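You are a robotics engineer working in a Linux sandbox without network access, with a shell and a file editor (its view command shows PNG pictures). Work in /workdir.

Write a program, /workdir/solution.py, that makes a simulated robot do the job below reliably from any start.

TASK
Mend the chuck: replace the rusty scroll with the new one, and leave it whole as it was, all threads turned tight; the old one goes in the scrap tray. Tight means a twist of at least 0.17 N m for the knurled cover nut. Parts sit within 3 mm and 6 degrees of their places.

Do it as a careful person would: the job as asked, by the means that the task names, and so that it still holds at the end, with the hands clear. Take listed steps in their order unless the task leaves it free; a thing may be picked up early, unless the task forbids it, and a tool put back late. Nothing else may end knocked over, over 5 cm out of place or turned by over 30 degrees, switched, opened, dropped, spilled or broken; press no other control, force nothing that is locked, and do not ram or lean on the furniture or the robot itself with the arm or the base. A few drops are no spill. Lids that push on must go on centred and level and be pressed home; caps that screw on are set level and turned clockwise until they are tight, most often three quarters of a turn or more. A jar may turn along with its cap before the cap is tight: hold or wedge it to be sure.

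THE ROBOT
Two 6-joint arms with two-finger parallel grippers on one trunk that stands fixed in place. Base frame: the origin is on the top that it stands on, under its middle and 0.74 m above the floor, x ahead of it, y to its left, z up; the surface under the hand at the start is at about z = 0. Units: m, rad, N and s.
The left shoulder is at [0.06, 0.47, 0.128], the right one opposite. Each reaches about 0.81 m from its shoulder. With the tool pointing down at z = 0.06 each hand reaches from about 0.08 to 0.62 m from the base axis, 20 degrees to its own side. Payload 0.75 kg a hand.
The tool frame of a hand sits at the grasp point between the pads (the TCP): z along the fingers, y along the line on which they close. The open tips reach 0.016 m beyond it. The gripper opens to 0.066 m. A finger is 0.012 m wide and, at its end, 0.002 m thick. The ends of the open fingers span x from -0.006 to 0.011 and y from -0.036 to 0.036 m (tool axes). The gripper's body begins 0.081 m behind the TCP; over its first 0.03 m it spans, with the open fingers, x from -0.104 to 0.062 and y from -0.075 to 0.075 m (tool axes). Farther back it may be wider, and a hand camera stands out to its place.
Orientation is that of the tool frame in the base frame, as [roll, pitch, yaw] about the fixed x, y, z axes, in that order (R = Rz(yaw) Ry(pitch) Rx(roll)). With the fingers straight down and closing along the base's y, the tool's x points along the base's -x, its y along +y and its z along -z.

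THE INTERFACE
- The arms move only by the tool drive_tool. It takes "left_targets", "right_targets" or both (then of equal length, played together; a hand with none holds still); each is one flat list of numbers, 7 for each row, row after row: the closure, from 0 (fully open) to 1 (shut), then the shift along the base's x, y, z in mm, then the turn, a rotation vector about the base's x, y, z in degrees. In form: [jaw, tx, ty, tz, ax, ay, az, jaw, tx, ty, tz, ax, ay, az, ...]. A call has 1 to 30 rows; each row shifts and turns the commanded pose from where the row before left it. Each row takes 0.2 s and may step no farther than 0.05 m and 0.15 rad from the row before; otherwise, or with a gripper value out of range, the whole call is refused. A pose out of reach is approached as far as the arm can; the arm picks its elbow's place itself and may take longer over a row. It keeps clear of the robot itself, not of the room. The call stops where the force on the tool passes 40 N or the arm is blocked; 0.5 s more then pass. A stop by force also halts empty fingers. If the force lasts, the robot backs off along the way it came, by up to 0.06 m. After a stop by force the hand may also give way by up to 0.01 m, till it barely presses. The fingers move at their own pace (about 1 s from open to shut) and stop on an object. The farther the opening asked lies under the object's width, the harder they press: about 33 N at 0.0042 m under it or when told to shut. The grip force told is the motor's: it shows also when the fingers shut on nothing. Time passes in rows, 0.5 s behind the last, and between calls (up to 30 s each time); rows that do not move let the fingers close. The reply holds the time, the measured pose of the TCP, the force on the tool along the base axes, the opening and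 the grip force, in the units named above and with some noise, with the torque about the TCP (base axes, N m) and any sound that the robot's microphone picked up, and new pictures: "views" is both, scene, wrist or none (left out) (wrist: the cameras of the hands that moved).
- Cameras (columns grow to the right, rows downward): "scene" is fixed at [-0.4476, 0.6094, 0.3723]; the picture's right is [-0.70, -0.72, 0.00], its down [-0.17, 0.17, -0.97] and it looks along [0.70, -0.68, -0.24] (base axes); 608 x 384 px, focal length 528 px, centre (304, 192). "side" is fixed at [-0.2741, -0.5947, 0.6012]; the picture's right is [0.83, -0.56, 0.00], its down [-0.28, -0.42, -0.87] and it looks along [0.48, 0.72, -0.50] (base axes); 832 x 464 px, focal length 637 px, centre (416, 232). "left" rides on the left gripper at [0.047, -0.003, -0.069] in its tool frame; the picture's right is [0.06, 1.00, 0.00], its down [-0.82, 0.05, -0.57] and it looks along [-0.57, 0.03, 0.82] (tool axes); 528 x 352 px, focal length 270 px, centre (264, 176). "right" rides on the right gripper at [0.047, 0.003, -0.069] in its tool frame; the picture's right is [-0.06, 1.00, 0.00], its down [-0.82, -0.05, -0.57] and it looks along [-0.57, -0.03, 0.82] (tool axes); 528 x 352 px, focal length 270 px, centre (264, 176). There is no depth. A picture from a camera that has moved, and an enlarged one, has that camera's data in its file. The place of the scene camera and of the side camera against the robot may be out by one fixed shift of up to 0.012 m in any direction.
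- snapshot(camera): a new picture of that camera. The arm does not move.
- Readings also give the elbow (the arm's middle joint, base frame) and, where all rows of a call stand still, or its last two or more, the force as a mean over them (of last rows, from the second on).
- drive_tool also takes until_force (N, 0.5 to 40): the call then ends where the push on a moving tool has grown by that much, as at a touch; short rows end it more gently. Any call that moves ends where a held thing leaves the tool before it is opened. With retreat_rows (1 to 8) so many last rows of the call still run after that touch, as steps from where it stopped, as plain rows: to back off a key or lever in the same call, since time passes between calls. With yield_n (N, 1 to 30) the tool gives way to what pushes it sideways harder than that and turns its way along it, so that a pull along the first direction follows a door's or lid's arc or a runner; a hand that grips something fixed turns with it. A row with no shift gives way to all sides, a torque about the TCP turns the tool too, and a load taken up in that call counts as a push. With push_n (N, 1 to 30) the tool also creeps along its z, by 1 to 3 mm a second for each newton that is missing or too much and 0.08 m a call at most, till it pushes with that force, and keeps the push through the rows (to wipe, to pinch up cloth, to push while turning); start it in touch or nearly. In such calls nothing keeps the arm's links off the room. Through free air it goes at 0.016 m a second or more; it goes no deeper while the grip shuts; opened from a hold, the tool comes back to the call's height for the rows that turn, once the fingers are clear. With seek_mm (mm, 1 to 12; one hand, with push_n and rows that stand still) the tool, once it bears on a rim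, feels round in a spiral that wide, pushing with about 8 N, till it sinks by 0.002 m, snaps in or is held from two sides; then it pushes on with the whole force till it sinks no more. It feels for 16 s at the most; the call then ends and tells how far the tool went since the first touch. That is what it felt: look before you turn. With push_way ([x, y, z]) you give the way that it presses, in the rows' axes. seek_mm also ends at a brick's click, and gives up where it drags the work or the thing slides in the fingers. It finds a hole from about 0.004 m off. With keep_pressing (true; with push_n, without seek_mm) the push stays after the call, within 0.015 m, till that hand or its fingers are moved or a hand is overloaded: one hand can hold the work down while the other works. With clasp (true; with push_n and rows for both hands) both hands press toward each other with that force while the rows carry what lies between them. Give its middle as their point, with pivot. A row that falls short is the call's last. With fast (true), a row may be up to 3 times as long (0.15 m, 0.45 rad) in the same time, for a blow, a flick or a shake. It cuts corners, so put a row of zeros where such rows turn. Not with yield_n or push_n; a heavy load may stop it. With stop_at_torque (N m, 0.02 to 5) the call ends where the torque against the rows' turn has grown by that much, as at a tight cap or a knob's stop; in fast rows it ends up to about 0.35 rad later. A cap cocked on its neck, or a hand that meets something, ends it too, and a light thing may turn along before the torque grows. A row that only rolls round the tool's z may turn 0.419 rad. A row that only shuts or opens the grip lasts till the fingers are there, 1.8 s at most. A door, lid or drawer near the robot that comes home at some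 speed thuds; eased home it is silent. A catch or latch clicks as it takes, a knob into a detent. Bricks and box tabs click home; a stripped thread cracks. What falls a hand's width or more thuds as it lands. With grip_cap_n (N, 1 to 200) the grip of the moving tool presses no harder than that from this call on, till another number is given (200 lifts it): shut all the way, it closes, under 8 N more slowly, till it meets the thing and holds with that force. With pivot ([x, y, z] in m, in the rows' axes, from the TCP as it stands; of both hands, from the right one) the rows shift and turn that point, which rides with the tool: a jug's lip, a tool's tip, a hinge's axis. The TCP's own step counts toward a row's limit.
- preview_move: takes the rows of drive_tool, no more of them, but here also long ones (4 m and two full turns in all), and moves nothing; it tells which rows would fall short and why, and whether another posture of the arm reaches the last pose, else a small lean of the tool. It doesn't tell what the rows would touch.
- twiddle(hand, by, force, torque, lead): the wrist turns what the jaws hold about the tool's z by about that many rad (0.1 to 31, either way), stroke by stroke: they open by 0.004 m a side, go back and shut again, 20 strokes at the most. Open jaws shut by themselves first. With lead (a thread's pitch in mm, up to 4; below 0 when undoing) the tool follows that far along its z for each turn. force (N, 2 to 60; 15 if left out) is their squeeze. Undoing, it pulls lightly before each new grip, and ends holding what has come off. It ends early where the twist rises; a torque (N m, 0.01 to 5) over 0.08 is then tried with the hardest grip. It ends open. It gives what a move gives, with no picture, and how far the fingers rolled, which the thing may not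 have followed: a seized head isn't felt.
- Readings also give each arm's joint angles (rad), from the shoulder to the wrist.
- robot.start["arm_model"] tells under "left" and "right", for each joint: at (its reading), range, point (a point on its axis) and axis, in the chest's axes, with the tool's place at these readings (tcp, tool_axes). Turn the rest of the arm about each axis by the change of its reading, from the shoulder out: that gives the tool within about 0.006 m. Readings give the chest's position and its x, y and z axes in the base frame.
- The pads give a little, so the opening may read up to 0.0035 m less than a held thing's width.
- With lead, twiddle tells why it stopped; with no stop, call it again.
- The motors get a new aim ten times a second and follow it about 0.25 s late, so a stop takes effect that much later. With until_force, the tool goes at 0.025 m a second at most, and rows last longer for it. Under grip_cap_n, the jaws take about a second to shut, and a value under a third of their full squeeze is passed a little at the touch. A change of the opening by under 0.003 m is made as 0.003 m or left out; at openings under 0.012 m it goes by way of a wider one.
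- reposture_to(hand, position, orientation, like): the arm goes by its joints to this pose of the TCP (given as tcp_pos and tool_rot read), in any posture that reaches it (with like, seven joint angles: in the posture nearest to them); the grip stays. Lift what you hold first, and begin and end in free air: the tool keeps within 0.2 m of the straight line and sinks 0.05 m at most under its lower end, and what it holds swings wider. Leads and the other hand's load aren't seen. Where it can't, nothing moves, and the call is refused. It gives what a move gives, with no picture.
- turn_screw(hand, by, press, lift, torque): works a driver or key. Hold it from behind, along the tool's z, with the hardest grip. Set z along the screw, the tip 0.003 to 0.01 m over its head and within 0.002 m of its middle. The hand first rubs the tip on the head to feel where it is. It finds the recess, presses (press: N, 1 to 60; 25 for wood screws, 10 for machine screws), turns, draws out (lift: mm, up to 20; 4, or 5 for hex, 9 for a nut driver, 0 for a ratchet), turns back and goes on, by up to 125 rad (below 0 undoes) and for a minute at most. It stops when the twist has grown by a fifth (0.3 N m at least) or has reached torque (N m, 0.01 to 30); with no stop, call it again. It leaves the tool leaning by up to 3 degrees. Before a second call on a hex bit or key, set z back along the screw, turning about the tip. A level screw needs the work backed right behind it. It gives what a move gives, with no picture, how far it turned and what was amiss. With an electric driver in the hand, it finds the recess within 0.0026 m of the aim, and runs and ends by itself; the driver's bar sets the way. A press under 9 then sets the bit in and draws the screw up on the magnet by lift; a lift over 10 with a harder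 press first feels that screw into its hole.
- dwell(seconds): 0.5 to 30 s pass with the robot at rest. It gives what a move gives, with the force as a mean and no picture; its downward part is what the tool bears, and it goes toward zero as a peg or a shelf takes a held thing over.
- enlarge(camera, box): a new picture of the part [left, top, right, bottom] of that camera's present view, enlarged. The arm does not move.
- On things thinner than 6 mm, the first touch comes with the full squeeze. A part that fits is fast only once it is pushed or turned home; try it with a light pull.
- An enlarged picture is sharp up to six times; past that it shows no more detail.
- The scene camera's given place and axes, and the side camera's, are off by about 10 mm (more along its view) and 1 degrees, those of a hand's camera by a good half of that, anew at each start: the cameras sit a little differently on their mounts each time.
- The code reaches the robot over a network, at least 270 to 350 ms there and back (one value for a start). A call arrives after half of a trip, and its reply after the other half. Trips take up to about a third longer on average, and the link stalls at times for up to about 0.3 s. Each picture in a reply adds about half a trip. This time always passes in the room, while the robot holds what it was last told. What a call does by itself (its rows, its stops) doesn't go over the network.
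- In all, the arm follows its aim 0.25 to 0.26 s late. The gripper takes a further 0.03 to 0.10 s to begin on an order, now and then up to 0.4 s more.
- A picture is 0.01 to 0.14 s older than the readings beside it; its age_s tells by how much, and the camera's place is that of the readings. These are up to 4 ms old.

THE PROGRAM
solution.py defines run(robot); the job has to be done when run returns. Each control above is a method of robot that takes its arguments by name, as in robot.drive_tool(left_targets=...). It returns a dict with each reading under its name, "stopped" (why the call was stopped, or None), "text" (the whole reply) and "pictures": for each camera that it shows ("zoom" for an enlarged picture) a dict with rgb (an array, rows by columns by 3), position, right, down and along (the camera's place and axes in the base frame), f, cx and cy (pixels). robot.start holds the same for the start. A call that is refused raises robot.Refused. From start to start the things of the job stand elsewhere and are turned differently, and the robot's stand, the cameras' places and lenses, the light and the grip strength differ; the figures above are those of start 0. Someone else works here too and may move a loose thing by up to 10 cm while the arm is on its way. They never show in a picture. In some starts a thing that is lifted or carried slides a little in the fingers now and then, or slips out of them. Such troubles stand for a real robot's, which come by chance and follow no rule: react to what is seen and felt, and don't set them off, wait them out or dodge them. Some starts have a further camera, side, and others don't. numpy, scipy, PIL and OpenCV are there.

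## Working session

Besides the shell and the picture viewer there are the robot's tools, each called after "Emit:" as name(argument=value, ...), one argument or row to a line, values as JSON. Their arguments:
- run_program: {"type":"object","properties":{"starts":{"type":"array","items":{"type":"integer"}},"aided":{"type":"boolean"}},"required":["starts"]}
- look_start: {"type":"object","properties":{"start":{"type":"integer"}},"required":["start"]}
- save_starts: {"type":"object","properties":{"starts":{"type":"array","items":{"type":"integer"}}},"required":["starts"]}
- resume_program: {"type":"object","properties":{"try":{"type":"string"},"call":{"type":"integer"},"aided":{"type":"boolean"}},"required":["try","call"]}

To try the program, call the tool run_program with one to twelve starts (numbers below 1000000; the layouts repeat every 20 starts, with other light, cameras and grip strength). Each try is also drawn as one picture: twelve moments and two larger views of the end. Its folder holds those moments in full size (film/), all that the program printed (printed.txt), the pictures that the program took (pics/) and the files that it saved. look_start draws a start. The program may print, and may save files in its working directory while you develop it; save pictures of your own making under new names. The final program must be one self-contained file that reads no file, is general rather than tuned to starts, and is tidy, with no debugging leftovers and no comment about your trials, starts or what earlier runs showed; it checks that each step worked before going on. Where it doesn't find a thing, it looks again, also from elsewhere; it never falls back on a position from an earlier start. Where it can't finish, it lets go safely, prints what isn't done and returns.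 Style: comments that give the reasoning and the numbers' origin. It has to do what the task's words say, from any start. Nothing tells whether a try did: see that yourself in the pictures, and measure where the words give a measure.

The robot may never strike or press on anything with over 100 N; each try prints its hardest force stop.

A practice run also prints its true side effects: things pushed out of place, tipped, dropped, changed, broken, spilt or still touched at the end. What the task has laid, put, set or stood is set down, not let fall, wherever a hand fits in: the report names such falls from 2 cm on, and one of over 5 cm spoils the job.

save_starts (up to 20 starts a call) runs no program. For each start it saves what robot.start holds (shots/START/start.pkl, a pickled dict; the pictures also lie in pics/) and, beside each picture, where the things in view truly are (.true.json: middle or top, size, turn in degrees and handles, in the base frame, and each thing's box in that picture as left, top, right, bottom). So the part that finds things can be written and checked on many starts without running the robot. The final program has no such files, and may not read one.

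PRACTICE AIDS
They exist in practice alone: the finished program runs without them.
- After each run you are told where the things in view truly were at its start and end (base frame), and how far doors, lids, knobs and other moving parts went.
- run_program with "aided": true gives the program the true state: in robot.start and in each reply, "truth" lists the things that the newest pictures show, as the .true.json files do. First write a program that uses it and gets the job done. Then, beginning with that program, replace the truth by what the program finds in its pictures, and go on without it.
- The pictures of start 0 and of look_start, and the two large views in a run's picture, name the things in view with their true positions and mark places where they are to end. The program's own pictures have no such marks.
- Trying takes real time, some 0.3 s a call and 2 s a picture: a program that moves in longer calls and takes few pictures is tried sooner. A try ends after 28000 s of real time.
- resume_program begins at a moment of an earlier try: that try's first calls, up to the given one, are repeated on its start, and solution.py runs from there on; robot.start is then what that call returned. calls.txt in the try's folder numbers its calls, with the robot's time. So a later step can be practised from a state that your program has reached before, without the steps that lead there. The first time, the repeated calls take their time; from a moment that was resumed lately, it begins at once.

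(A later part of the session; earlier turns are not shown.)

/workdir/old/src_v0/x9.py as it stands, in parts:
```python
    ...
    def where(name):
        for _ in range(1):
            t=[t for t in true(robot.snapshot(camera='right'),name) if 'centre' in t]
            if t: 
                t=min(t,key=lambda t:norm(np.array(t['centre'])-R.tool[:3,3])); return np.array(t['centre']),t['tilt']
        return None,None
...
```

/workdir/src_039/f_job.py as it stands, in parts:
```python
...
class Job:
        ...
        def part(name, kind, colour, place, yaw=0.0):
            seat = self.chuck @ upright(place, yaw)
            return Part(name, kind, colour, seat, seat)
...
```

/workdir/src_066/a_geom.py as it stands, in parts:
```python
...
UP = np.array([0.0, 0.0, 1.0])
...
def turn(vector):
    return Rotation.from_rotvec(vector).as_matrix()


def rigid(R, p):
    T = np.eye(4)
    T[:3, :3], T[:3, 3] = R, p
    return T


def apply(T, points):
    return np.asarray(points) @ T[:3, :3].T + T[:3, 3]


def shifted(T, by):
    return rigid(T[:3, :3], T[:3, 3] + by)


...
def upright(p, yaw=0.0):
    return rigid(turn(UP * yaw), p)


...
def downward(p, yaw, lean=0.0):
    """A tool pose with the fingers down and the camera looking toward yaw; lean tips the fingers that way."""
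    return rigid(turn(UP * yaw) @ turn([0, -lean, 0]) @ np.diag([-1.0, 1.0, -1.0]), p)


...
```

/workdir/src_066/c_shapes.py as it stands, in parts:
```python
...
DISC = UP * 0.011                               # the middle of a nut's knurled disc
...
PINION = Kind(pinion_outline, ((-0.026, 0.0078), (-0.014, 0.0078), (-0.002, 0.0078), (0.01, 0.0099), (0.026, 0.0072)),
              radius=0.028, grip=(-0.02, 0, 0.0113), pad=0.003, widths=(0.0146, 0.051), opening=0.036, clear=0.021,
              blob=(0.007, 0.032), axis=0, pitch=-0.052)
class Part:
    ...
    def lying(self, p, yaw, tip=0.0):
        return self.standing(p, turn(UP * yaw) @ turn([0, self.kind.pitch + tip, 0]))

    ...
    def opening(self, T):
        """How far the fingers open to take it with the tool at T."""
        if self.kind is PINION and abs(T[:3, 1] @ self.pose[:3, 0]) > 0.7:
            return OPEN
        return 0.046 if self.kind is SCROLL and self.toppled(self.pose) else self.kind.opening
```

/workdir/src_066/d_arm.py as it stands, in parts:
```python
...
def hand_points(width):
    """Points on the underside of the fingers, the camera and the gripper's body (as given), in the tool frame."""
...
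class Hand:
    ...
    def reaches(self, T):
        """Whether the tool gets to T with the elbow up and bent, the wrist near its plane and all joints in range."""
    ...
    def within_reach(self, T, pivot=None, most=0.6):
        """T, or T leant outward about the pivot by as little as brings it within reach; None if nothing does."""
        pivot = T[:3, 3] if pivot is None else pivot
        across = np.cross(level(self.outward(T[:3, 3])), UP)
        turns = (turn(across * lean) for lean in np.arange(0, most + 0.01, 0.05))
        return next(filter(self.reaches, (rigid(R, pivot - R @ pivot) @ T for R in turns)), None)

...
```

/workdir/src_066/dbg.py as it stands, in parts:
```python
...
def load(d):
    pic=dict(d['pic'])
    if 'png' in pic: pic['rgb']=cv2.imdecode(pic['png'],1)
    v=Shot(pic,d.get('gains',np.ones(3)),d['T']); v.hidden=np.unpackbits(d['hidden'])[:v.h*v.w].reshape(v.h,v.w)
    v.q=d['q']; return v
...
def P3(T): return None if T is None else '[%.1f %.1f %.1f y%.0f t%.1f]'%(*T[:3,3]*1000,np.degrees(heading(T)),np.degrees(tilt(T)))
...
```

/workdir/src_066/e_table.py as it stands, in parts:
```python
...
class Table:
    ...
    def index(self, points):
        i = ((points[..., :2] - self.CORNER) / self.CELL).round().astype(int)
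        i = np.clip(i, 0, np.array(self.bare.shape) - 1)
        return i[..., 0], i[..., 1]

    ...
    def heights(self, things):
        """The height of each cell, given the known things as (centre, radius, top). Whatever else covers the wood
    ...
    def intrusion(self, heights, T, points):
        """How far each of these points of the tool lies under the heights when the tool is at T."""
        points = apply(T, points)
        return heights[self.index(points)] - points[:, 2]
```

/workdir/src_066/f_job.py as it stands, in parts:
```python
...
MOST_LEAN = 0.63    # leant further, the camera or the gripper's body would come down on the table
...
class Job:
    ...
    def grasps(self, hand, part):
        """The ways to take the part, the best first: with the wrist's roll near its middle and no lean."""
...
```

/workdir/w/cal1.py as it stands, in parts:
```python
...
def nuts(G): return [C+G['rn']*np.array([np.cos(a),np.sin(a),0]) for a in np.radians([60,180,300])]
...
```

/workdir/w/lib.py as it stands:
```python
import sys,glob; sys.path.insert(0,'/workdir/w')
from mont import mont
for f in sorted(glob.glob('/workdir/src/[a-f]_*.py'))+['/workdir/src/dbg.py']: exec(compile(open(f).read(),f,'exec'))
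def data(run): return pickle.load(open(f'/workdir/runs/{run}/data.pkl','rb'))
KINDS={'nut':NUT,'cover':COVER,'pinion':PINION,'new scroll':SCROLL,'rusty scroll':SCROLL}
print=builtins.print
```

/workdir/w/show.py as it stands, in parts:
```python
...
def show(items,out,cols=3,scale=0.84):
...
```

```bash
cd /workdir; cat src/dbg.py; sed -n 1,94p src/c_shapes.py; cat src/e_table.py; sed -n 1,94p src/d_arm.py
```

```text
import pickle,builtins,os,traceback,time
_shot0=Shot.__init__
def _shot(s,picture,gains,T): _shot0(s,picture,gains,T); s.rgb=np.ascontiguousarray(picture['rgb']); s.gains=np.array(gains)
Shot.__init__=_shot
np.set_printoptions(precision=4,suppress=True,linewidth=220)
DATA=[]; CALLS=[]; rad=math.radians; STATE={'t':0,'truth':[],'depth':0}
def draw(v,shape,T,im=None,k=1,col=(0,255,0)):
    if im is None:
        im=cv2.resize(v.rgb[...,::-1],None,fx=k,fy=k,interpolation=cv2.INTER_CUBIC)
    P,n,off,ok=measure(v,shape,T,2.5)
    for u,g in zip(v.project(P),ok&(abs(off)<0.8)):
        cv2.circle(im,tuple(((u+.5)*k-.5).round().astype(int).tolist()),0 if k<2 else 1,col if g else (0,0,255),-1)
    return im
def load(d):
    pic=dict(d['pic'])
    if 'png' in pic: pic['rgb']=cv2.imdecode(pic['png'],1)
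    v=Shot(pic,d.get('gains',np.ones(3)),d['T']); v.hidden=np.unpackbits(d['hidden'])[:v.h*v.w].reshape(v.h,v.w)
    v.q=d['q']; return v
def mm(x): return np.r_[np.array(x[:3])*1000,np.degrees(x[3:])].round(1)
def P3(T): return None if T is None else '[%.1f %.1f %.1f y%.0f t%.1f]'%(*T[:3,3]*1000,np.degrees(heading(T)),np.degrees(tilt(T)))
class Counted:
    def __init__(s,robot,n=0): s.r=robot; s.n=n; s.start=robot.start; s.Refused=robot.Refused
    def __getattr__(s,name):
        f=getattr(s.r,name)
        def g(**kw):
            s.n+=1; r=f(**kw); CALLS.append((name,kw,{k:v for k,v in r.items() if k not in('pictures','text','truth')}))
            STATE['t']=r.get('t',STATE['t']); STATE['n']=s.n
            if r.get('pictures'): STATE['truth']=r.get('truth',[])
            if r.get('heard'): log('HEARD',r['heard'])
            st=r.get('stopped')
            if st and not any(w in st for w in ('sank','grown','touch','torque','as much as was asked')): log('STOP',st[:110])
            return r
        return g
class _P(pickle.Pickler):
    def persistent_id(s,o):
        if isinstance(o,Counted): return 'robot'
        if isinstance(o,Kind): return 'cls:'+[k for k,v in globals().items() if v is o and k.isupper()][0]
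        if isinstance(o,type) and globals().get(o.__name__) is o and o.__module__==Counted.__module__: return 'cls:'+o.__name__
        if isinstance(o,dict) and 'pictures' in o and o.get('pictures'): return 'none'
def restore(robot,path):
    n,i,job=restore0(robot,path)
    if job.tray is not None and job.tray.shape==(3,): job.tray=upright(job.tray)
    job.bumps=getattr(job,'bumps',[])
    for h in (job.right,job.left): h.gains=getattr(h,'gains',np.ones(3))
    for p in job.parts: p.has_fallen=getattr(p,'has_fallen',False)
    return n,i,job
def restore0(robot,path):
    class U(pickle.Unpickler):
        def persistent_load(s,k): return robot if k=='robot' else {} if k=='none' else globals()[k[4:]]
    return U(open('/workdir/runs/'+path,'rb')).load()
_log=None
def log(*a):
    if _log: builtins.print('%5.0f #%d'%(STATE['t'],STATE.get('n',0)),' '*STATE['depth'],*a,file=_log,flush=True)
def print(*a): log(*a); builtins.print(*a)
def truth_of(name,T):
    if name.split()[-1] in ('nut','pinion'): name=name.split()[-1]
    t=[t for t in STATE['truth'] if name in t['name'] and 'centre' in t]
    if not t or T is None: return ''
    t=min(t,key=lambda t:norm(np.array(t['centre'])-T[:3,3])); return 'true %s y%.0f t%.0f'%((np.array(t['centre'])*1000).round().astype(int),t['yaw'],t['tilt'])
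def hook(cls,name,after):
    f=getattr(cls,name)
    def g(*a,**k):
        STATE['depth']+=1
        try: r=f(*a,**k)
        finally: STATE['depth']-=1
        m=after(r,*a,**k)
        if m: log(name,m)
        return r
    setattr(cls,name,staticmethod(g) if isinstance(cls.__dict__[name],staticmethod) else g)
FITS=[]
def _looked(v,h,box=None):
    DATA.append(dict(tag=traceback.extract_stack()[-3].name,t=STATE['t'],side=h.side,pic=dict(png=cv2.imencode('.png',v.rgb)[1],f=v.f,cx=v.centre[0]+.5,cy=v.centre[1]+.5),gains=v.gains,T=v.T,hidden=np.packbits(v.hidden),q=v.q,tool=h.tool,width=h.width,truth=STATE['truth'],mount=h.mount,held=h.held,load=h.load and h.load.name)); FITS.clear()
def _fitted(r,f,*a,**k): FITS.append(f); del FITS[:-40]
def _best(): 
    if not FITS: return 'nofit'
    f=max(FITS,key=lambda f:f.score); return 'pic%d s%.2f/%d'%(len(DATA)-1,f.score,f.points)
def _pose(part,T):
    if T is not None and DATA: DATA[-1].update(part=part.name,fit=T)
    return P3(T)+' '+truth_of(part.name,T) if T is not None else ''
def install():
    hook(Hand,'look',_looked); hook(Fit,'__init__',_fitted)
    hook(Hand,'sight_fingers',lambda r,h,w:'%s n%d %s'%(h.side,len(h.finger_sightings),_best()))
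    hook(Hand,'add_sighting',lambda r,h,v,f,C:'%s pic%d s%.2f/%d was %s'%(h.side,len(DATA)-1,f.score,f.points,mm(gap(C,f.T))))
    hook(Job,'sight_chuck',lambda r,j,h,v,*a:None if h.sightings and h.sightings[-1][0] is v.q else 'FAIL '+_best())
    hook(Job,'inspect',lambda r,j,h,p,g:'%s %s %s %s d%s'%(p.name,'ok' if r else 'FAIL',_best(),_pose(p,p.pose if r else g),mm(gap(g,p.pose))[:3] if r else ''))
    hook(Job,'measure_held',lambda r,h:'%s rel %s %.1f %s'%(_best(),(h.held[:3,3]*1000).round(1),np.degrees(math.asin(h.held[0,2])),_pose(h.load,h.tool@h.held)))
    hook(Job,'find_tray',lambda r,j:'%s %s'%(P3(j.tray),truth_of('scrap tray',j.tray)))
    hook(Hand,'balance',lambda r,h:'%s %s'%(h.side,h.gains.round(2)))
    hook(Job,'free_spot',lambda r,j,h,p:P3(r))
    hook(Job,'lift',lambda r,j,h:None if r else 'STUCK')
    hook(Job,'set_down',lambda r,j,h,T:None if r else 'FAIL')
    hook(Job,'enter',lambda r,j,h,p:'ok' if r else 'FAIL')
    hook(Job,'stroke',lambda r,j,n,t,a,**k:'%.1f->%.2f %s Tz %.2f e%s F%s'%(a,r[0],'STOP' if r[1] else '',j.right.torque[2],((j.right.tool[:3,3]-n.seat[:3,3])*1000).round(1),j.right.force.round()) if r[1] or abs(a)<1 or VERBOSE else None)
    hook(Hand,'touch',lambda r,h,T=None,depth=0:'e%s F%s'%('' if T is None else mm(gap(T,h.tool))[:3],h.force))
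    hook(Job,'tighten',lambda r,j,n,drag:'drag %.2f Tz %s'%(drag,[c[2]['right_torque'][2] for c in CALLS[-11:-2]])+('' if r else ' FAIL'))
    hook(Job,'seated',lambda r,h,p:'%s %s %s d%s %s'%(p.name,'ok' if r else 'FAIL',_best(),(gap(p.seat,max(FITS,key=lambda f:f.score).T)[:3]@p.seat[:3,:3]*1000).round(1),truth_of(p.name,p.seat)))
    hook(Job,'pick',lambda r,j,h,p:None if r else 'FAIL w%.4f g%.0f'%(h.width,h.grip))
    hook(Job,'screw_on',lambda r,j,*a:None if r else 'FAIL')
    f0=Job.holds_down
    def hd(h):
        T=h.tool; r=f0(h); log('holds_down','ok' if r else 'FAIL',mm(gap(T,h.tool))[:3],h.force); return r
    Job.holds_down=staticmethod(hd)
    f1=Job.release
    def rel(j,h):
        T=h.tool; st=h.strain.copy(); n=len(CALLS); f1(j,h); P=[np.array(c[2][h.side+'_tcp_pos']) for c in CALLS[n-4:n+4] if c[0]=='drive_tool'][-5:]
        log('release strain',(st*1000).round(),'relax',((P[1]-P[0])*1000).round(1),'open',((P[4]-P[1])*1000).round(1))
    Job.release=rel
    hook(Job,'regrip',lambda r,j,*a:None if r else 'FAIL')
    hook(Job,'run_down',lambda r,j,*a:None if r is not None else 'FAIL')
    hook(Job,'put_in_tray',lambda r,j,*a:None if r else 'FAIL')
    hook(Hand,'descend',lambda r,h,T:None if r else 'FAIL e%s F%s'%(mm(gap(T,h.tool)),h.force))
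VERBOSE=False; RESUME=None; LAST=99
def finish(job):
    pickle.dump((DATA,dict(calls=CALLS,bare=job.table.bare,heights=job.heights())),open('data.pkl','wb'))
def run(robot):
    global _log
    _log=open('log.txt','w'); install(); robot=Counted(robot); first=0; t0=time.time()
    if RESUME: robot.n,first,job=restore(robot,RESUME)
    else: job=Job(robot)
    try:
        for i,(name,step) in enumerate(job.steps()):
            if i<first or i>LAST: continue
            _P(open(f'cp_{i}.pkl','wb')).dump((robot.n,i,job)); log('==',i,name,'cp call',robot.n)
            step()
            if i<2: h=(job.right,job.left)[i]; log('errors',np.degrees(h.errors[:6]).round(1),mm(h.errors[6:12]),(h.errors[12:]*1000).round(1),P3(job.chuck))
        job.leave(); print('DONE %.0fs real, %.0f cpu'%(time.time()-t0,time.process_time()))
    except GiveUp as e: print('GIVEUP in',i,name,':',e); job.leave()
    except Exception: print('CRASH in',i,name,traceback.format_exc()[-700:])
    finish(job)


# ----------------------------------------------------------------------------------------- The chuck and its parts
# All sizes are measured on the parts themselves, from close pictures, at the edges as a camera sees them.
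# The chuck's frame lies on the table under its axis, with x through a pinion's slot.

SLOT_ANGLES = np.radians([0, 120, 240])
STUD_ANGLES = np.radians([60, 180, 300])
STUDS = [0.0555 * level(a) for a in STUD_ANGLES]
RIM, LID, STUD_TOP = 0.0878, 0.092, 0.1015      # heights of the body's rim, the cover's top and the studs' ends
PLATE = (0.0752, 0.0853)                        # half the sides of the blue plate under the chuck
THREAD = 0.006                                  # a nut takes the thread this far over its seat
PITCH = 0.001 / (2 * np.pi)                     # 1 mm a turn, in m a rad
DISC = UP * 0.011                               # the middle of a nut's knurled disc
TIGHT = 0.17                                    # the twist that the task asks for


def plate_outline(eye):
    """The plate's near sides show their lower edge, its far ones the upper."""
    corners = [np.r_[np.multiply(PLATE, signs), 0] for signs in ((1, 1), (-1, 1), (-1, -1), (1, -1))]
    sides = []
    for a, b in zip(corners, corners[1:] + corners[:1]):
        z = UP * (0.0017 if (eye - a) @ (a + b) > 0 else 0.0071)
        sides.append(line(a + z, b + z, 24, BLUE))
    return unhidden(sides, eye, [(0, 0, 0.064, 0.02, 0.087)])


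def closed_chuck(eye):
    """The cover's edge and hub, the plate, and the nuts' bores."""
    parts = [ring(UP * LID, 0.06235, 110, GREEN, eye, 0.0891), ring(UP * 0.1118, 0.02083, 30),
             ring(UP * 0.1118, 0.0149, 40), plate_outline(eye)]
    parts += [ring(s + UP * 0.1079, 0.00325, 14, DARK) for s in STUDS]
    nuts = [(*s[:2], 0.013, LID, 0.1075) for s in STUDS]
    return unhidden(parts, eye, nuts + [(0, 0, 0.0205, LID, 0.1115), (0, 0, 0.0615, 0.087, 0.0915)])


def open_chuck(eye):
    """The hub, the plate, the rim with its slots, and the studs' ends."""
    rim = np.vstack([ring(UP * RIM, 0.06245, 90), ring(UP * RIM, 0.048, 72, hole=True)])
    parts = [ring(UP * 0.0872, 0.0149, 30, DARK), ring(UP * 0.0872, 0.0191, 30), plate_outline(eye)]
    for a in SLOT_ANGLES:
        along, across = level(a), level(a + np.pi / 2)
        rim = rim[(abs(rim[:, :3] @ across) > 0.011) | (rim[:, :3] @ along < 0)]
        parts += [line(*[r * along + s * across + UP * RIM for r in (0.05, 0.06)], 8) for s in (0.0084, -0.0084)]
    parts += [ring(s + UP * STUD_TOP, 0.0019, 8) for s in STUDS]
    return unhidden(parts + [rim], eye, [(*s[:2], 0.003, RIM, 0.098) for s in STUDS])


def scroll_outline(eye):
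    """The toothed disc and the two edges of its hub."""
    hub = [ring(UP * 0.03046, 0.02485, 48), ring(UP * 0.03014, 0.01968, 48, hole=True)]
    return unhidden([ring(UP * 0.009, 0.04736, 90), *hub], eye, [(0, 0, 0.0245, 0.01, 0.03)])


def toppled_scroll_outline(eye):
    """The edge and the bore of the spiral face."""
    return np.vstack([ring(UP * 0, 0.04736, 90), ring(UP * 0, 0.01968, 48, hole=True)])


def cover_outline(eye):
    """The plate, the two edges of its hub, and the holes for the studs."""
    rings = [ring(UP * 0.004, 0.06235, 110, GREEN, eye, 0.0011), ring(UP * 0.0238, 0.02083, 30),
             ring(UP * 0.0238, 0.0149, 40)] + [ring(s + UP * 0.004, 0.00368, 14, hole=True) for s in STUDS]
    return unhidden(rings, eye, [(0, 0, 0.0205, 0.004, 0.0235)])


def nut_outline(eye):
    """The top of an upright nut, which looks alike from all sides."""
    return np.vstack([ring(UP * 0.01576, 0.01205, 72), ring(UP * 0.0157, 0.00334, 32, DARK)])


def toppled_nut_outline(eye):
    """All edges of a nut: a knurled disc of 24 x 10 mm on a collar of 16 x 6 mm."""
    parts = [ring(UP * 0.0157, 0.00334, 24, DARK), ring(UP * 0, 0.00334, 24, DARK, hole=True),
             ring(UP * 0, 0.008, 40), ring(UP * 0.006, 0.012, 56), ring(UP * 0.016, 0.012, 56)]
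    for radius, z0, z1, n in ((0.012, 0.006, 0.016, 10), (0.008, 0, 0.006, 4)):
        half = math.acos(min(1, radius / norm(eye[:2])))
        flanks = [radius * level(math.atan2(eye[1], eye[0]) + a) for a in (half, -half)]
        parts += [line(w + UP * z0, w + UP * z1, n) for w in flanks]
    return unhidden(parts, eye, [(0, 0, 0.0118, 0.0061, 0.0156), (0, 0, 0.0078, 0.0001, 0.0061)])


def pinion_outline(eye):
    """The shaft and the toothed head. The pinion's x runs toward the head, so the axes are cycled."""
    eye = eye[[1, 2, 0]]
    shaft = unhidden([frustum(eye, -0.026, 0.0078, 0.01, 0.0078, -1, 22)], eye, [(0, 0, 0.0092, 0.0105, 0.018)])
    return np.vstack([shaft, frustum(eye, 0.01, 0.0099, 0.026, 0.00717, 1, 10)])[:, [2, 0, 1, 5, 3, 4, 6]]


@dataclasses.dataclass(eq=False)
class Kind:
    """What the parts of one kind have in common."""
    outline: object
    profile: tuple          # (place along the axis, radius) of the rings that bound it


# ------------------------------------------------------------------------------------------------------- The table

class Table:
    """A map of the table, as far as the arms reach: where bare wood was seen, and how high the rest may stand."""

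    CELL = 0.004
    CORNER = np.array([-0.16, -0.88])

    def __init__(self):
        x, y = np.mgrid[:220, :380] * self.CELL
        self.cells = np.dstack([x + self.CORNER[0], y + self.CORNER[1], 0 * x])
        self.bare = np.zeros(x.shape, bool)

    def disc(self, centre, radius):
        return (self.cells[..., 0] - centre[0]) ** 2 + (self.cells[..., 1] - centre[1]) ** 2 < radius ** 2

    def index(self, points):
        i = ((points[..., :2] - self.CORNER) / self.CELL).round().astype(int)
        i = np.clip(i, 0, np.array(self.bare.shape) - 1)
        return i[..., 0], i[..., 1]

    def flatten(self, shot, colour, height):
        """A colour's mask as it would lie on a level plane at this height, and the cells that the shot shows.
        Rays flatter than 32 degrees are left out, as a small tilt of the camera moves them far."""
        uv = shot.project(self.cells + UP * height)
        seen = shot.sees(uv) & self.disc(shot.eye, 1.6 * (shot.eye[2] - height))
        return (shot.sample(shot.colours[colour].astype(np.float32), uv) > 0.5) & seen, seen

    def note(self, shot):
        self.bare |= self.flatten(shot, 'wood', 0)[0]

    def blobs(self, shot, colour, height, inner, outer):
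        """Places where the colour, at this height, fills the inner radius and ends within the outer; best first."""
        mask, seen = (m.astype(np.float32) for m in self.flatten(shot, colour, height))
        n = int(outer / self.CELL) + 4
        r = np.hypot(*np.mgrid[-n:n + 1, -n:n + 1]) * self.CELL

        def share(region):
            kernel = region.astype(np.float32) / region.sum()
            return cv2.filter2D(mask, -1, kernel) / np.maximum(cv2.filter2D(seen, -1, kernel), 0.6)
        score = cv2.GaussianBlur(share(r <= inner) - share((r > outer) & (r <= outer + 0.012)), (0, 0), 1.2)
        peaks = (score == ndimage.maximum_filter(score, n)) & (score > 0.4)
        return list(self.cells[peaks][np.argsort(-score[peaks])])

    def heights(self, things):
        """The height of each cell, given the known things as (centre, radius, top). Whatever else covers the wood
        is taken to rise from its front edge like the leaflet, the tallest thing here: by 61 degrees to 0.27 m."""
        known = np.zeros(self.bare.shape)
        for centre, radius, top in things:
            known = np.maximum(known, self.disc(centre, radius) * top)
        unknown = ndimage.binary_opening(~self.bare & (known == 0) & (self.cells[..., 0] > 0), iterations=2)
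        rows = np.arange(len(unknown))[:, None]
        depth = (rows - np.maximum.accumulate(rows * ~unknown, axis=0)) * self.CELL
        guessed = ndimage.maximum_filter1d(np.minimum(1.8 * depth, 0.27), 15, axis=1)
        return np.maximum(known, guessed)

    def intrusion(self, heights, T, points):
        """How far each of these points of the tool lies under the heights when the tool is at T."""
        points = apply(T, points)
        return heights[self.index(points)] - points[:, 2]


# -------------------------------------------------------------------------------------------------------- The arms

OPEN = 0.066                        # the gripper's widest opening
MIDDLE = [132, 88, 396, 264]        # the middle half of a hand camera's picture, which holds the fingertips
WOOD = (155, 127, 88)               # the table's colour in an average camera

# The joints' friction shows in the upward force on a free tool: up to 4 N going down and -10 N going up.
# So a light touch and a pull are told from it at these values, and an obstacle at a good deal more.
TOUCH, PULL, BLOCKED, STUCK = 9, -11, 16, -26

# Corners along the silhouette of the finger on the tool's +y side, and the hull of all of it, with the jaws shut.
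# The tips' place is the given one (16 mm past the TCP); the rest is measured in the hand's own pictures.
FINGER = np.array([[-0.01217, 0.00292, -0.014], [-0.00127, -0.00012, 0.016], [0.00856, -0.00012, 0.016],
                   [0.00856, 0.00197, 0.016], [0.01453, 0.01515, -0.014]])
FINGER_HULL = np.array([[-0.003, -0.001, 0.017], [0.010, -0.001, 0.017], [0.010, 0.004, 0.017], [0.016, 0.017, -0.014],
                        [0.024, 0.036, -0.045], [-0.014, 0.002, -0.014], [-0.026, 0.004, -0.05], [0.022, 0.004, -0.05]])


def on_both_fingers(points, width):
    return [(np.asarray(points) + [0, width / 2, 0]) * [1, side, 1] for side in (1, -1)]


def finger_outline(width):
    parts = []
    for side, corners in zip((1, -1), on_both_fingers(FINGER, width)):
        for i, n in ((0, 30), (1, 14), (3, 30)):
            a, b = corners[i], corners[i + 1]
            a, b = a + (b - a) * 0.05, b + (a - b) * 0.05           # the corners are blurred
            parts.append(line(a, b, n, DARK) if side < 0 else line(b, a, n, DARK))
    outline = np.vstack(parts)
    return lambda eye: outline


def hand_points(width):
    """Points on the underside of the fingers, the camera and the gripper's body (as given), in the tool frame."""
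    finger = [(0.004, 0.002, 0.016), (-0.006, 0.004, 0.002), (0.011, 0.008, 0.002), (-0.012, 0.008, -0.014),
              (0.015, 0.015, -0.014), (-0.025, 0.02, -0.045), (0.025, 0.036, -0.045)]
    camera = [(x, y, -0.055) for x in (0.04, 0.07) for y in (-0.02, 0, 0.02)]
    body = [(x, y, -0.081) for x in np.linspace(-0.104, 0.062, 8) for y in np.linspace(-0.075, 0.075, 7)]
    return np.vstack([*on_both_fingers(finger, width), camera, body])


class Chain:
    """The kinematics of one arm, from the robot's arm_model."""

    JOINTS = [0, 1, 3, 4, 5, 6]     # of the seven angles that are read, the third never moves

    def __init__(self, start, side):
        model = start['arm_model'][side]
        chest = UP * round(start['chest position'][2], 3)
        axes = np.array(model['axis'])[self.JOINTS]
        self.axes = axes / norm(axes, axis=1)[:, None]
        self.points = np.array(model['point'])[self.JOINTS] + chest
        self.q0 = np.array(model['at'])[self.JOINTS]
        self.limits = np.array(model['range'])[self.JOINTS]
        self.T0 = rigid(Rotation.from_matrix(np.array(model['tool_axes']).T).as_matrix(), model['tcp'] + chest)

    def forward(self, q):
        """The tool's pose and the Jacobian."""
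        R, t, axes, points = np.eye(3), np.zeros(3), [], []
        for axis, point, Q in zip(self.axes, self.points, turn(self.axes * (q - self.q0)[:, None])):
            axes.append(R @ axis)
            points.append(R @ point + t)
            t = t + R @ (point - Q @ point)
            R = R @ Q
        T = rigid(R, t) @ self.T0
        return T, np.vstack([np.cross(axes, T[:3, 3] - np.array(points)).T, np.array(axes).T])

    def inverse(self, T, q):
        """The joint angles for T, by Newton's method from q."""
        q = np.array(q, float)
        for _ in range(40):
            now, J = self.forward(q)
            step = np.linalg.solve(J.T @ J + 1e-6 * np.eye(6), J.T @ gap(now, T))
            size = abs(step).max()
            q += step * min(1.0, 0.4 / max(size, 1e-9))
            if size < 1e-6:
                break
        return q


class Hand:
    """One arm with its gripper and camera. Its poses are calibrated ones, not readings."""

    # The errors are the joints' offsets, the camera's shift and turn on its mount, and the shift of the arm's foot.
    # Their likely sizes follow from the given 2 to 6 degrees at the tool and 6 mm and 0.6 degrees at the camera.
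    SPREAD = np.r_[[0.05] * 6, [0.006] * 3, [0.01] * 3, 0.03, 0.03, 0.012]

    # From command against reading, joint by joint: at rest the command leads by SAG, give or take PLAY (friction).
    SAG = np.array([0, -12, -12, 0, 2, 0]) * 1e-3
    PLAY = np.array([4, 12, 10, 3.5, 3.5, 4]) * 1e-3
```

```bash
cd /workdir && cat > w/t_cramp.py <<'EOF'
exec(open('/workdir/w/lib.py').read())
class R: pass
def mkjob(s,c):
    r=R(); r.start=pickle.load(open(f'/workdir/shots/{s}/start.pkl','rb')); j=Job(r)
    j.chuck=upright([*c,0]); j.table.bare[:]=j.table.cells[...,0]<c[0]+0.17
    for p in j.parts: p.seat=j.chuck@p.seat; p.pose=None if p is j.new else p.seat
    j.nuts[0].pose=j.nuts[0].lying(np.array([c[0]+0.1,c[1]-0.12,0]),0)
    return j
def costs(j,part):
    hand=j.right; heights=ndimage.maximum_filter(j.heights(part),3); out=[]
    for T in j.grasps(hand,part):
        above=hand.within_reach(shifted(T,UP*(part.kind.clear+0.05)),most=0.35)
        T=hand.within_reach(T if above is None else rigid(above[:3,:3],T[:3,3]),most=0.35)
        if T is None: out.append(None); continue
        P=hand_points(part.opening(T)); i=j.table.intrusion(heights,T,P)
        out.append((round((i-0.002).clip(0).sum()*1000),P3(T),[(k,round(i[k]*1000)) for k in np.argsort(-i)[:4] if i[k]>0.002]))
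    return out
if __name__=='__main__':
    for s,c,p,yaws in ((1021,(0.17,0),(0.098,-0.057,0.007),(20,40,60)),(1032,(0.12,-0.1),(0.058,-0.172,0.007),(60,90,120))):
        j=mkjob(s,c); n=j.nuts[1]
        for y in yaws:
            n.pose=n.lying(np.array(p),rad(y),np.pi/2); print(s,y,P3(n.pose))
            for o in costs(j,n): print('   ',o)
EOF
python3 w/t_cramp.py
```

```text
1021 20 [87.7 -60.8 18.8 y20 t90.0]
    (884, '[102.4 -55.4 30.2 y20 t143.9]', [(np.int64(17), 79), (np.int64(19), 75), (np.int64(2), 63), (np.int64(14), 61)])
    (1062, '[106.9 -53.8 26.7 y-160 t143.9]', [(np.int64(8), 63), (np.int64(25), 61), (np.int64(24), 61), (np.int64(23), 61)])
    (351, '[98.8 -56.7 31.1 y20 t162.0]', [(np.int64(17), 50), (np.int64(11), 48), (np.int64(19), 46), (np.int64(18), 30)])
    (356, '[104.2 -54.8 29.2 y-160 t162.0]', [(np.int64(3), 53), (np.int64(10), 46), (np.int64(31), 31), (np.int64(5), 28)])
    (250, '[95.2 -58.0 30.8 y20 t180.0]', [(np.int64(20), 138), (np.int64(27), 58), (np.int64(17), 26), (np.int64(34), 18)])
    (142, '[100.8 -56.0 30.8 y-160 t180.0]', [(np.int64(3), 43), (np.int64(10), 40), (np.int64(6), 34), (np.int64(75), 18)])
1021 40 [89.6 -64.1 18.8 y40 t90.0]
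    (919, '[101.6 -54.0 30.2 y40 t143.9]', [(np.int64(18), 79), (np.int64(19), 79), (np.int64(17), 79), (np.int64(2), 63)])
    (1078, '[105.3 -50.9 26.7 y-140 t143.9]', [(np.int64(24), 71), (np.int64(8), 63), (np.int64(22), 61), (np.int64(23), 61)])
    (363, '[98.7 -56.4 31.1 y40 t162.0]', [(np.int64(2), 59), (np.int64(19), 50), (np.int64(18), 50), (np.int64(17), 50)])
    (359, '[103.0 -52.8 29.2 y-140 t162.0]', [(np.int64(8), 59), (np.int64(10), 46), (np.int64(30), 31), (np.int64(5), 28)])
    (137, '[95.7 -58.9 30.8 y40 t180.0]', [(np.int64(2), 56), (np.int64(4), 40), (np.int64(18), 26), (np.int64(15), 6)])
    (124, '[100.3 -55.1 30.8 y-140 t180.0]', [(np.int64(8), 56), (np.int64(10), 40), (np.int64(6), 34)])
1021 60 [92.5 -66.5 18.8 y60 t90.0]
    (950, '[100.3 -53.0 30.2 y60 t143.9]', [(np.int64(19), 79), (np.int64(2), 63), (np.int64(16), 61), (np.int64(4), 59)])
    (1134, '[102.7 -48.8 26.7 y-120 t143.9]', [(np.int64(22), 71), (np.int64(8), 63), (np.int64(23), 61), (np.int64(20), 61)])
    (410, '[98.4 -56.3 31.1 y60 t162.0]', [(np.int64(2), 59), (np.int64(4), 52), (np.int64(19), 50), (np.int64(3), 37)])
    (469, '[101.3 -51.3 29.2 y-120 t162.0]', [(np.int64(8), 59), (np.int64(9), 54), (np.int64(10), 53), (np.int64(11), 38)])
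    (211, '[96.5 -59.6 30.8 y60 t180.0]', [(np.int64(0), 70), (np.int64(2), 56), (np.int64(4), 40), (np.int64(19), 26)])
    (196, '[99.5 -54.4 30.8 y-120 t180.0]', [(np.int64(9), 56), (np.int64(8), 56), (np.int64(10), 43), (np.int64(6), 34)])
1032 60 [52.5 -181.5 18.8 y60 t90.0]
    (896, '[60.3 -168.0 30.2 y60 t143.9]', [(np.int64(18), 79), (np.int64(19), 79), (np.int64(2), 63), (np.int64(16), 61)])
    (1155, '[62.7 -163.8 26.7 y-120 t143.9]', [(np.int64(8), 63), (np.int64(21), 61), (np.int64(23), 61), (np.int64(22), 61)])
    (327, '[58.4 -171.3 31.1 y60 t162.0]', [(np.int64(2), 59), (np.int64(19), 50), (np.int64(18), 50), (np.int64(17), 30)])
    (368, '[61.3 -166.3 29.2 y-120 t162.0]', [(np.int64(8), 59), (np.int64(10), 46), (np.int64(30), 31), (np.int64(29), 31)])
    (79, '[56.5 -174.6 30.8 y60 t180.0]', [(np.int64(2), 56), (np.int64(14), 6), (np.int64(15), 6), (np.int64(16), 6)])
    (64, '[59.5 -169.4 30.8 y-120 t180.0]', [(np.int64(8), 56), (np.int64(12), 12)])
1032 90 [58.0 -183.0 18.8 y90 t90.0]
    None
    (1356, '[58.0 -162.5 26.7 y-90 t143.9]', [(np.int64(26), 79), (np.int64(24), 79), (np.int64(25), 79), (np.int64(7), 69)])
    None
    (505, '[58.0 -165.4 29.2 y-90 t162.0]', [(np.int64(7), 70), (np.int64(8), 62), (np.int64(9), 54), (np.int64(10), 53)])
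    None
    (236, '[58.0 -169.0 30.8 y-90 t180.0]', [(np.int64(7), 70), (np.int64(8), 56), (np.int64(9), 56), (np.int64(10), 47)])
1032 120 [63.5 -181.5 18.8 y120 t90.0]
    (376, '[55.7 -168.0 30.2 y120 t143.9]', [(np.int64(2), 70), (np.int64(0), 70), (np.int64(4), 59), (np.int64(1), 53)])
    (844, '[53.3 -163.8 26.7 y-60 t143.9]', [(np.int64(20), 79), (np.int64(21), 79), (np.int64(22), 79), (np.int64(23), 79)])
    (310, '[57.6 -171.3 31.1 y120 t162.0]', [(np.int64(0), 70), (np.int64(2), 66), (np.int64(1), 54), (np.int64(4), 52)])
    (428, '[54.7 -166.3 29.2 y-60 t162.0]', [(np.int64(7), 70), (np.int64(8), 67), (np.int64(9), 57), (np.int64(10), 53)])
    (243, '[59.5 -174.6 30.8 y120 t180.0]', [(np.int64(0), 70), (np.int64(2), 63), (np.int64(1), 56), (np.int64(4), 47)])
    (298, '[56.5 -169.4 30.8 y-60 t180.0]', [(np.int64(7), 70), (np.int64(8), 63), (np.int64(9), 56), (np.int64(10), 47)])
```

```bash
cd /workdir && python3 - <<'EOF'
import cv2,numpy as np
ims=[]
for r,n,b in (('1021',328,(200,20,330,130)),('1021',444,(190,20,320,130)),('1032',304,(190,40,320,150)),('1032',474,(200,0,330,110)),('1032',456,(210,0,340,110)),('1032',545,(200,0,330,110))):
    im=cv2.imread(f'runs/067_start{r}/pics/{n}_right.png')[b[1]:b[3],b[0]:b[2]]; im=cv2.resize(im,None,fx=3.3,fy=3.3,interpolation=cv2.INTER_CUBIC); cv2.putText(im,f'{r} {n}',(5,22),0,0.75,(0,255,255),2); ims.append(im)
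cv2.imwrite('w/show.png',np.vstack([np.hstack(ims[:3]),np.hstack(ims[3:])]))
EOF
grep -n -i "stop" runs/067_start1032/calls.txt | head; head -3 runs/067_start1032/calls.txt; grep -n "enlarge\|snapshot" runs/067_start1032/calls.txt | sed -n 28,45p;  grep -n "enlarge\|snapshot" runs/067_start1021/calls.txt | sed -n 28,36p; sed -n 255,275p runs/067_start1032/calls.txt
```

```text
1 2.2 s drive_tool
2 6.4 s drive_tool
3 6.7 s snapshot
155:155 301.0 s enlarge
258:258 475.7 s enlarge
264:264 490.1 s snapshot
268:268 501.3 s snapshot
278:278 526.5 s snapshot
281:281 535.3 s snapshot
285:285 548.3 s snapshot
295:295 573.1 s snapshot
298:298 581.7 s snapshot
302:302 597.3 s snapshot
312:312 633.4 s snapshot
315:315 643.3 s snapshot
320:320 680.4 s snapshot
323:323 693.6 s snapshot
329:329 732.2 s snapshot
339:339 757.5 s snapshot
348:348 780.1 s snapshot
352:352 789.0 s snapshot
164:164 315.3 s enlarge
277:277 493.3 s enlarge
283:283 509.0 s snapshot
287:287 524.9 s snapshot
294:294 537.6 s snapshot
301:301 551.6 s snapshot
314:314 585.7 s snapshot
322:322 606.4 s snapshot
327:327 621.3 s snapshot
255 473.4 s drive_tool
256 474.4 s drive_tool
257 475.4 s drive_tool
258 475.7 s enlarge
259 479.9 s drive_tool
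260 481.7 s drive_tool
261 482.9 s drive_tool
262 484.4 s drive_tool
263 489.8 s drive_tool
264 490.1 s snapshot
265 495.8 s drive_tool
266 499.1 s drive_tool
267 501.0 s drive_tool
268 501.3 s snapshot
269 503.6 s drive_tool
270 505.9 s drive_tool
271 507.5 s drive_tool
272 509.8 s drive_tool
273 511.0 s drive_tool
274 512.6 s drive_tool
275 519.9 s drive_tool
```

View /workdir/w/show.png

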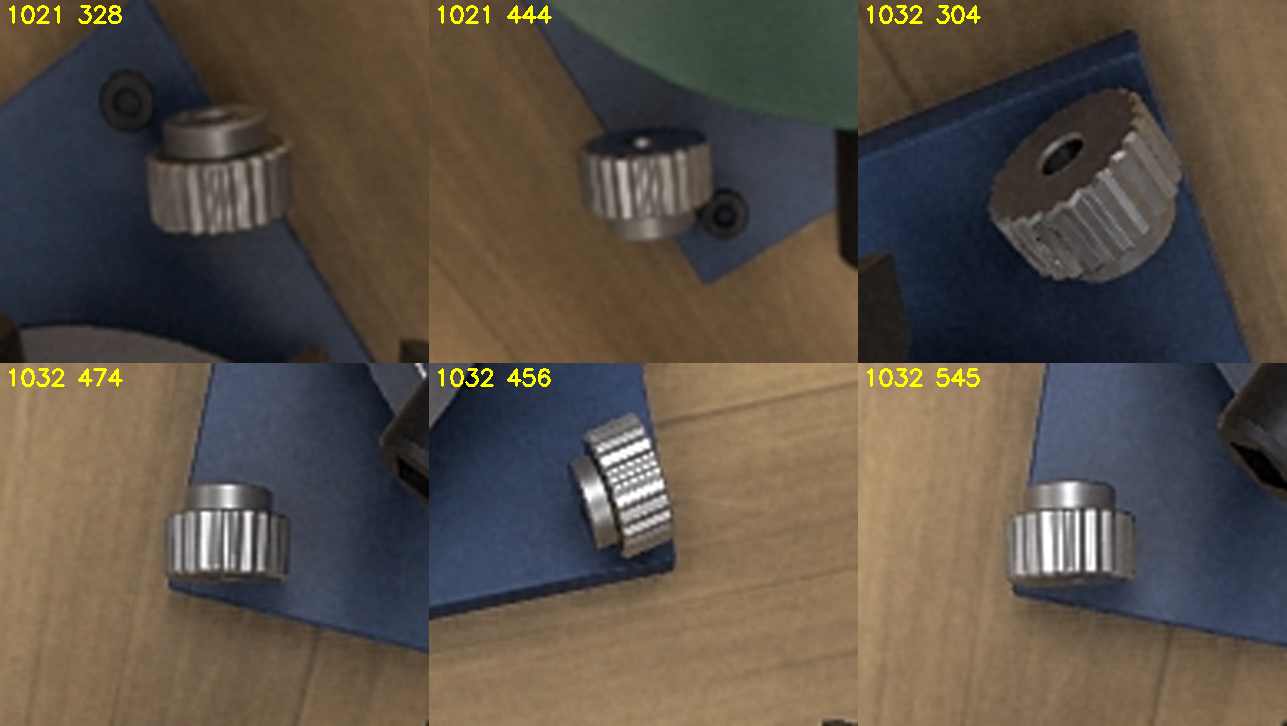

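```bash
cd /workdir && cat > w/t_cramp2.py <<'EOF'
exec(open('/workdir/w/t_cramp.py').read().split("if __name__")[0])
from multiprocessing import Pool
M=MOST_LEAN
def fam(pose,offs,leans):
    face=math.atan2(pose[1,2],pose[0,2]); middle=apply(pose,DISC); pads=middle+UP*max(0,0.009-middle[2])
    P=[downward(pads,face+o+back*np.pi,lean if back else -lean) for o in offs for lean in leans for back in (1,0)]
    return [shifted(T,-0.012*T[:3,2]-0.003*T[:3,0]) for T in P]
L3=(M,M/2,0); L5=(M,M/2,0,-M/2,-M); h=np.pi/2
F={'now':((0,),L3),'neg':((0,),L5),'neg+off':((0,.3,-.3),L5),'neg+face':((0,h),L5),'all':((0,.3,-.3,h,h+.3,h-.3,h+.6,h-.6),L5)}
def one(a):
    s,c=a; j=mkjob(s,c); n=j.nuts[1]; hand=j.right
    full=ndimage.maximum_filter(j.heights(n),3)
    ps=j.parts; j.parts=[p for p in ps if p.kind is not PINION]; low=ndimage.maximum_filter(j.heights(n),3); j.parts=ps
    res={k:[] for k in F}; res.update({k+'3d':[] for k in F}); bad=[]
    for x in np.arange(-0.095,0.1,0.0127):
      for y in np.arange(-0.105,0.02,0.0127):
        if np.hypot(x,y)<0.077: continue
        z=0.007 if abs(x)<0.075 and abs(y)<0.085 else 0
        for yaw in range(0,360,45):
            pose=n.lying(np.array([c[0]+x,c[1]+y,z]),rad(yaw+x*3000),np.pi/2)
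            for k,(o,l) in F.items():
                best=[9,9]
                for T in fam(pose,o,l):
                    P=apply(T,hand_points(0.042)); i=j.table.index(P)
                    cs=[(full[i]-P[:,2]-0.002).clip(0).sum(),(np.where(P[:,2]<0.058,low[i],full[i])-P[:,2]-0.002).clip(0).sum()]
                    if (cs[0]<best[0] or cs[1]<best[1]) and min(cs)<0.012 and hand.reaches(T): best=np.minimum(best,cs)
                    if best[0]==0: break
                res[k].append(best[0]); res[k+'3d'].append(best[1])
            if res['all'][-1]>0.01: bad.append((round(x*1000),round(y*1000)))
    import collections
    return s,c,{k:(round(np.mean(np.array(v)==0),2),round(np.mean(np.array(v)<0.01),2)) for k,v in res.items()},sorted(collections.Counter(bad).items())
if __name__=='__main__':
    for r in Pool(2).map(one,[(1021,(0.17,0)),(1032,(0.12,-0.1))]):
        print(r[0],r[1]); [print('  ',k,*v) for k,v in r[2].items()]; print(r[3])
EOF
time timeout 300 python3 w/t_cramp2.py
```

```text
1021 (0.17, 0)
   now 0.13 0.26
   neg 0.24 0.44
   neg+off 0.41 0.57
   neg+face 0.44 0.65
   all 0.7 0.78
   now3d 0.14 0.29
   neg3d 0.26 0.5
   neg+off3d 0.47 0.64
   neg+face3d 0.48 0.73
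   all3d 0.78 0.85
[((-95, -54), 8), ((-95, -41), 8), ((-95, -29), 8), ((-95, -16), 8), ((-95, -3), 8), ((-95, 9), 8), ((-82, -67), 4), ((-82, -54), 2), ((-82, -41), 8), ((-82, -29), 8), ((-82, -16), 8), ((-82, -3), 8), ((-82, 9), 8), ((-70, -67), 4), ((-70, -54), 8), ((-70, -41), 8), ((-57, -67), 8), ((-57, -54), 8), ((-19, -80), 8), ((-6, -80), 6), ((83, -29), 4), ((83, -16), 8)]
1032 (0.12, -0.1)
   now 0.18 0.31
   neg 0.33 0.53
   neg+off 0.53 0.66
   neg+face 0.58 0.76
   all 0.85 0.91
   now3d 0.19 0.35
   neg3d 0.36 0.6
   neg+off3d 0.59 0.73
   neg+face3d 0.62 0.84
   all3d 0.91 0.97
[((-95, 9), 6), ((-82, -16), 2), ((-82, -3), 4), ((-82, 9), 8), ((-57, -54), 8), ((-44, -67), 2), ((-31, -80), 2), ((-19, -80), 8), ((-6, -80), 8), ((83, -29), 4), ((83, -16), 8)]
real	0m48.778s
user	1m31.138s
sys	0m0.155s
```

```bash
cd /workdir && cat > w/t_cramp3.py <<'EOF'
exec(open('/workdir/w/t_cramp.py').read().split("if __name__")[0])
for s,c,p,y in ((1021,(0.17,0),(0.098,-0.057,0.007),55),(1032,(0.12,-0.1),(0.054,-0.175,0.009),-85)):
    j=mkjob(s,c); n=j.nuts[1]; hand=j.right; pose=n.lying(np.array(p),rad(y),np.pi/2); middle=apply(pose,DISC)
    full=ndimage.maximum_filter(j.heights(n),3)
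    ps=j.parts; j.parts=[p for p in ps if p.kind is not PINION]; low=ndimage.maximum_filter(j.heights(n),3); j.parts=ps
    for w in (0.042,0.034):
      for sides in ((0,),(0,0.2,-0.2)):
        out=[]
        for yaw in range(0,360,10):
          for lean in np.linspace(-0.63,0.63,9):
            for side in sides:
                T=downward(middle,rad(y+yaw),lean); T[:3,:3]=T[:3,:3]@turn([side,0,0]); T=shifted(T,-0.012*T[:3,2]-0.003*T[:3,0])
                P=apply(T,hand_points(w)); i=j.table.index(P); a=full[i]-P[:,2]-0.002; b=np.where(P[:,2]<0.058,low[i],full[i])-P[:,2]-0.002
                if b.clip(0).sum()<0.06 and hand.reaches(T): out.append((round(a.clip(0).sum()*1000),round(b.clip(0).sum()*1000),yaw,round(float(lean),2),side,[int(k) for k in np.where(a>0)[0]]))
        print(s,w,sides,len(out)); print('  2.5d',sorted(out)[:7]); print('  3d  ',sorted(out,key=lambda o:o[1])[:7])
EOF
python3 w/t_cramp3.py
```

```text
1021 0.042 (0,) 31
  2.5d [(92, 6, 0, 0.32, 0, [8, 10, 12, 61]), (96, 7, 180, -0.16, 0, [2, 4, 17, 41]), (96, 43, 160, -0.16, 0, [2, 27, 34, 41, 42]), (98, 13, 0, 0.47, 0, [8, 10, 12, 54, 61]), (99, 10, 170, -0.16, 0, [2, 4, 34, 41]), (104, 16, 170, -0.32, 0, [2, 4, 41, 48]), (124, 32, 350, 0.0, 0, [6, 8, 10])]
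  3d   [(146, 0, 200, -0.47, 0, [1, 2, 4]), (213, 1, 10, 0.32, 0, [7, 8, 9, 10, 12]), (213, 1, 10, 0.47, 0, [7, 8, 9, 10, 12, 54]), (212, 1, 20, 0.47, 0, [7, 8, 9, 10, 12]), (147, 1, 20, 0.63, 0, [8, 9, 10, 12]), (147, 1, 30, 0.63, 0, [8, 9, 10, 12]), (92, 6, 0, 0.32, 0, [8, 10, 12, 61])]
1021 0.042 (0, 0.2, -0.2) 79
  2.5d [(0, 0, 150, -0.16, 0.2, []), (7, 7, 150, -0.32, 0.2, [34]), (17, 17, 140, 0.0, 0.2, [13, 14, 15, 17, 18, 27]), (17, 17, 320, 0.16, -0.2, [5, 75]), (26, 26, 330, 0.16, -0.2, [6]), (33, 33, 150, -0.47, 0.2, [34, 41, 48]), (39, 39, 330, 0.32, -0.2, [6, 75])]
  3d   [(161, 0, 0, 0.16, -0.2, [8, 9, 10]), (97, 0, 0, 0.32, -0.2, [8, 10]), (95, 0, 0, 0.47, -0.2, [8, 10]), (232, 0, 10, 0.32, -0.2, [7, 8, 9, 10]), (231, 0, 10, 0.47, -0.2, [7, 8, 9, 10]), (231, 0, 10, 0.63, -0.2, [7, 8, 9, 10]), (131, 0, 50, 0.63, 0.2, [9, 10, 11])]
1021 0.034 (0,) 39
  2.5d [(28, 28, 350, 0.63, 0, [54, 61]), (36, 1, 10, 0.32, 0, [10, 12]), (47, 11, 10, 0.16, 0, [10, 12]), (47, 13, 0, 0.47, 0, [10, 12, 54, 61]), (72, 37, 170, -0.47, 0, [4, 41, 48, 55, 56]), (80, 43, 160, -0.16, 0, [4, 27, 34, 41, 42]), (84, 46, 0, 0.0, 0, [6, 10, 12])]
  3d   [(88, 0, 190, -0.32, 0, [2, 4]), (87, 0, 200, -0.47, 0, [2, 4]), (36, 1, 10, 0.32, 0, [10, 12]), (87, 1, 10, 0.47, 0, [8, 10, 12, 54]), (93, 1, 20, 0.47, 0, [9, 10, 12]), (96, 1, 20, 0.63, 0, [9, 10, 12]), (96, 1, 30, 0.63, 0, [9, 10, 12])]
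1021 0.034 (0, 0.2, -0.2) 93
  2.5d [(0, 0, 150, -0.16, 0.2, []), (7, 7, 150, -0.32, 0.2, [34]), (11, 11, 160, -0.47, 0.2, [41, 48]), (18, 18, 140, 0.0, 0.2, [13, 14, 15, 17, 18, 27]), (18, 18, 320, 0.16, -0.2, [5, 75]), (24, 24, 150, 0.0, 0.2, [14, 15, 17, 18, 19]), (28, 28, 350, 0.63, 0, [54, 61])]
  3d   [(98, 0, 0, 0.16, -0.2, [8, 10]), (96, 0, 0, 0.32, -0.2, [8, 10]), (94, 0, 0, 0.47, -0.2, [8, 10]), (102, 0, 10, 0.32, -0.2, [9, 10]), (102, 0, 10, 0.47, -0.2, [9, 10]), (158, 0, 10, 0.63, -0.2, [8, 9, 10]), (102, 0, 50, 0.63, 0.2, [9, 11])]
1032 0.042 (0,) 122
  2.5d [(0, 0, 70, 0.63, 0, []), (0, 0, 80, 0.47, 0, []), (0, 0, 80, 0.63, 0, []), (0, 0, 90, 0.47, 0, []), (0, 0, 90, 0.63, 0, []), (0, 0, 100, 0.32, 0, []), (0, 0, 100, 0.47, 0, [])]
  3d   [(148, 0, 0, -0.47, 0, [0, 2, 4]), (0, 0, 70, 0.63, 0, []), (0, 0, 80, 0.47, 0, []), (0, 0, 80, 0.63, 0, []), (0, 0, 90, 0.47, 0, []), (0, 0, 90, 0.63, 0, []), (0, 0, 100, 0.32, 0, [])]
1032 0.042 (0, 0.2, -0.2) 381
  2.5d [(0, 0, 40, 0.63, -0.2, []), (0, 0, 50, 0.47, -0.2, []), (0, 0, 50, 0.63, -0.2, []), (0, 0, 60, 0.32, -0.2, []), (0, 0, 60, 0.47, -0.2, []), (0, 0, 60, 0.63, -0.2, []), (0, 0, 70, 0.32, -0.2, [])]
  3d   [(148, 0, 0, -0.47, 0, [0, 2, 4]), (133, 0, 0, -0.47, -0.2, [0, 2, 4]), (133, 0, 0, -0.32, -0.2, [0, 2, 4]), (135, 0, 0, -0.16, -0.2, [0, 2, 4]), (133, 0, 10, -0.47, -0.2, [0, 2, 4]), (184, 0, 10, -0.32, -0.2, [0, 1, 2, 4]), (186, 0, 20, -0.47, -0.2, [0, 1, 2, 4])]
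1032 0.034 (0,) 150
  2.5d [(0, 0, 70, 0.63, 0, []), (0, 0, 80, 0.47, 0, []), (0, 0, 80, 0.63, 0, []), (0, 0, 90, 0.47, 0, []), (0, 0, 90, 0.63, 0, []), (0, 0, 100, 0.32, 0, []), (0, 0, 100, 0.47, 0, [])]
  3d   [(148, 0, 0, -0.47, 0, [0, 2, 4]), (0, 0, 70, 0.63, 0, []), (0, 0, 80, 0.47, 0, []), (0, 0, 80, 0.63, 0, []), (0, 0, 90, 0.47, 0, []), (0, 0, 90, 0.63, 0, []), (0, 0, 100, 0.32, 0, [])]
1032 0.034 (0, 0.2, -0.2) 433
  2.5d [(0, 0, 40, 0.63, -0.2, []), (0, 0, 50, 0.47, -0.2, []), (0, 0, 50, 0.63, -0.2, []), (0, 0, 60, 0.32, -0.2, []), (0, 0, 60, 0.47, -0.2, []), (0, 0, 60, 0.63, -0.2, []), (0, 0, 70, 0.16, -0.2, [])]
  3d   [(148, 0, 0, -0.47, 0, [0, 2, 4]), (162, 0, 0, -0.47, 0.2, [0, 2, 4]), (135, 0, 0, -0.47, -0.2, [0, 2, 4]), (135, 0, 0, -0.32, -0.2, [0, 2, 4]), (137, 0, 0, -0.16, -0.2, [0, 2, 4, 6]), (135, 0, 10, -0.47, -0.2, [0, 2, 4]), (135, 0, 10, -0.32, -0.2, [0, 2, 4])]
```

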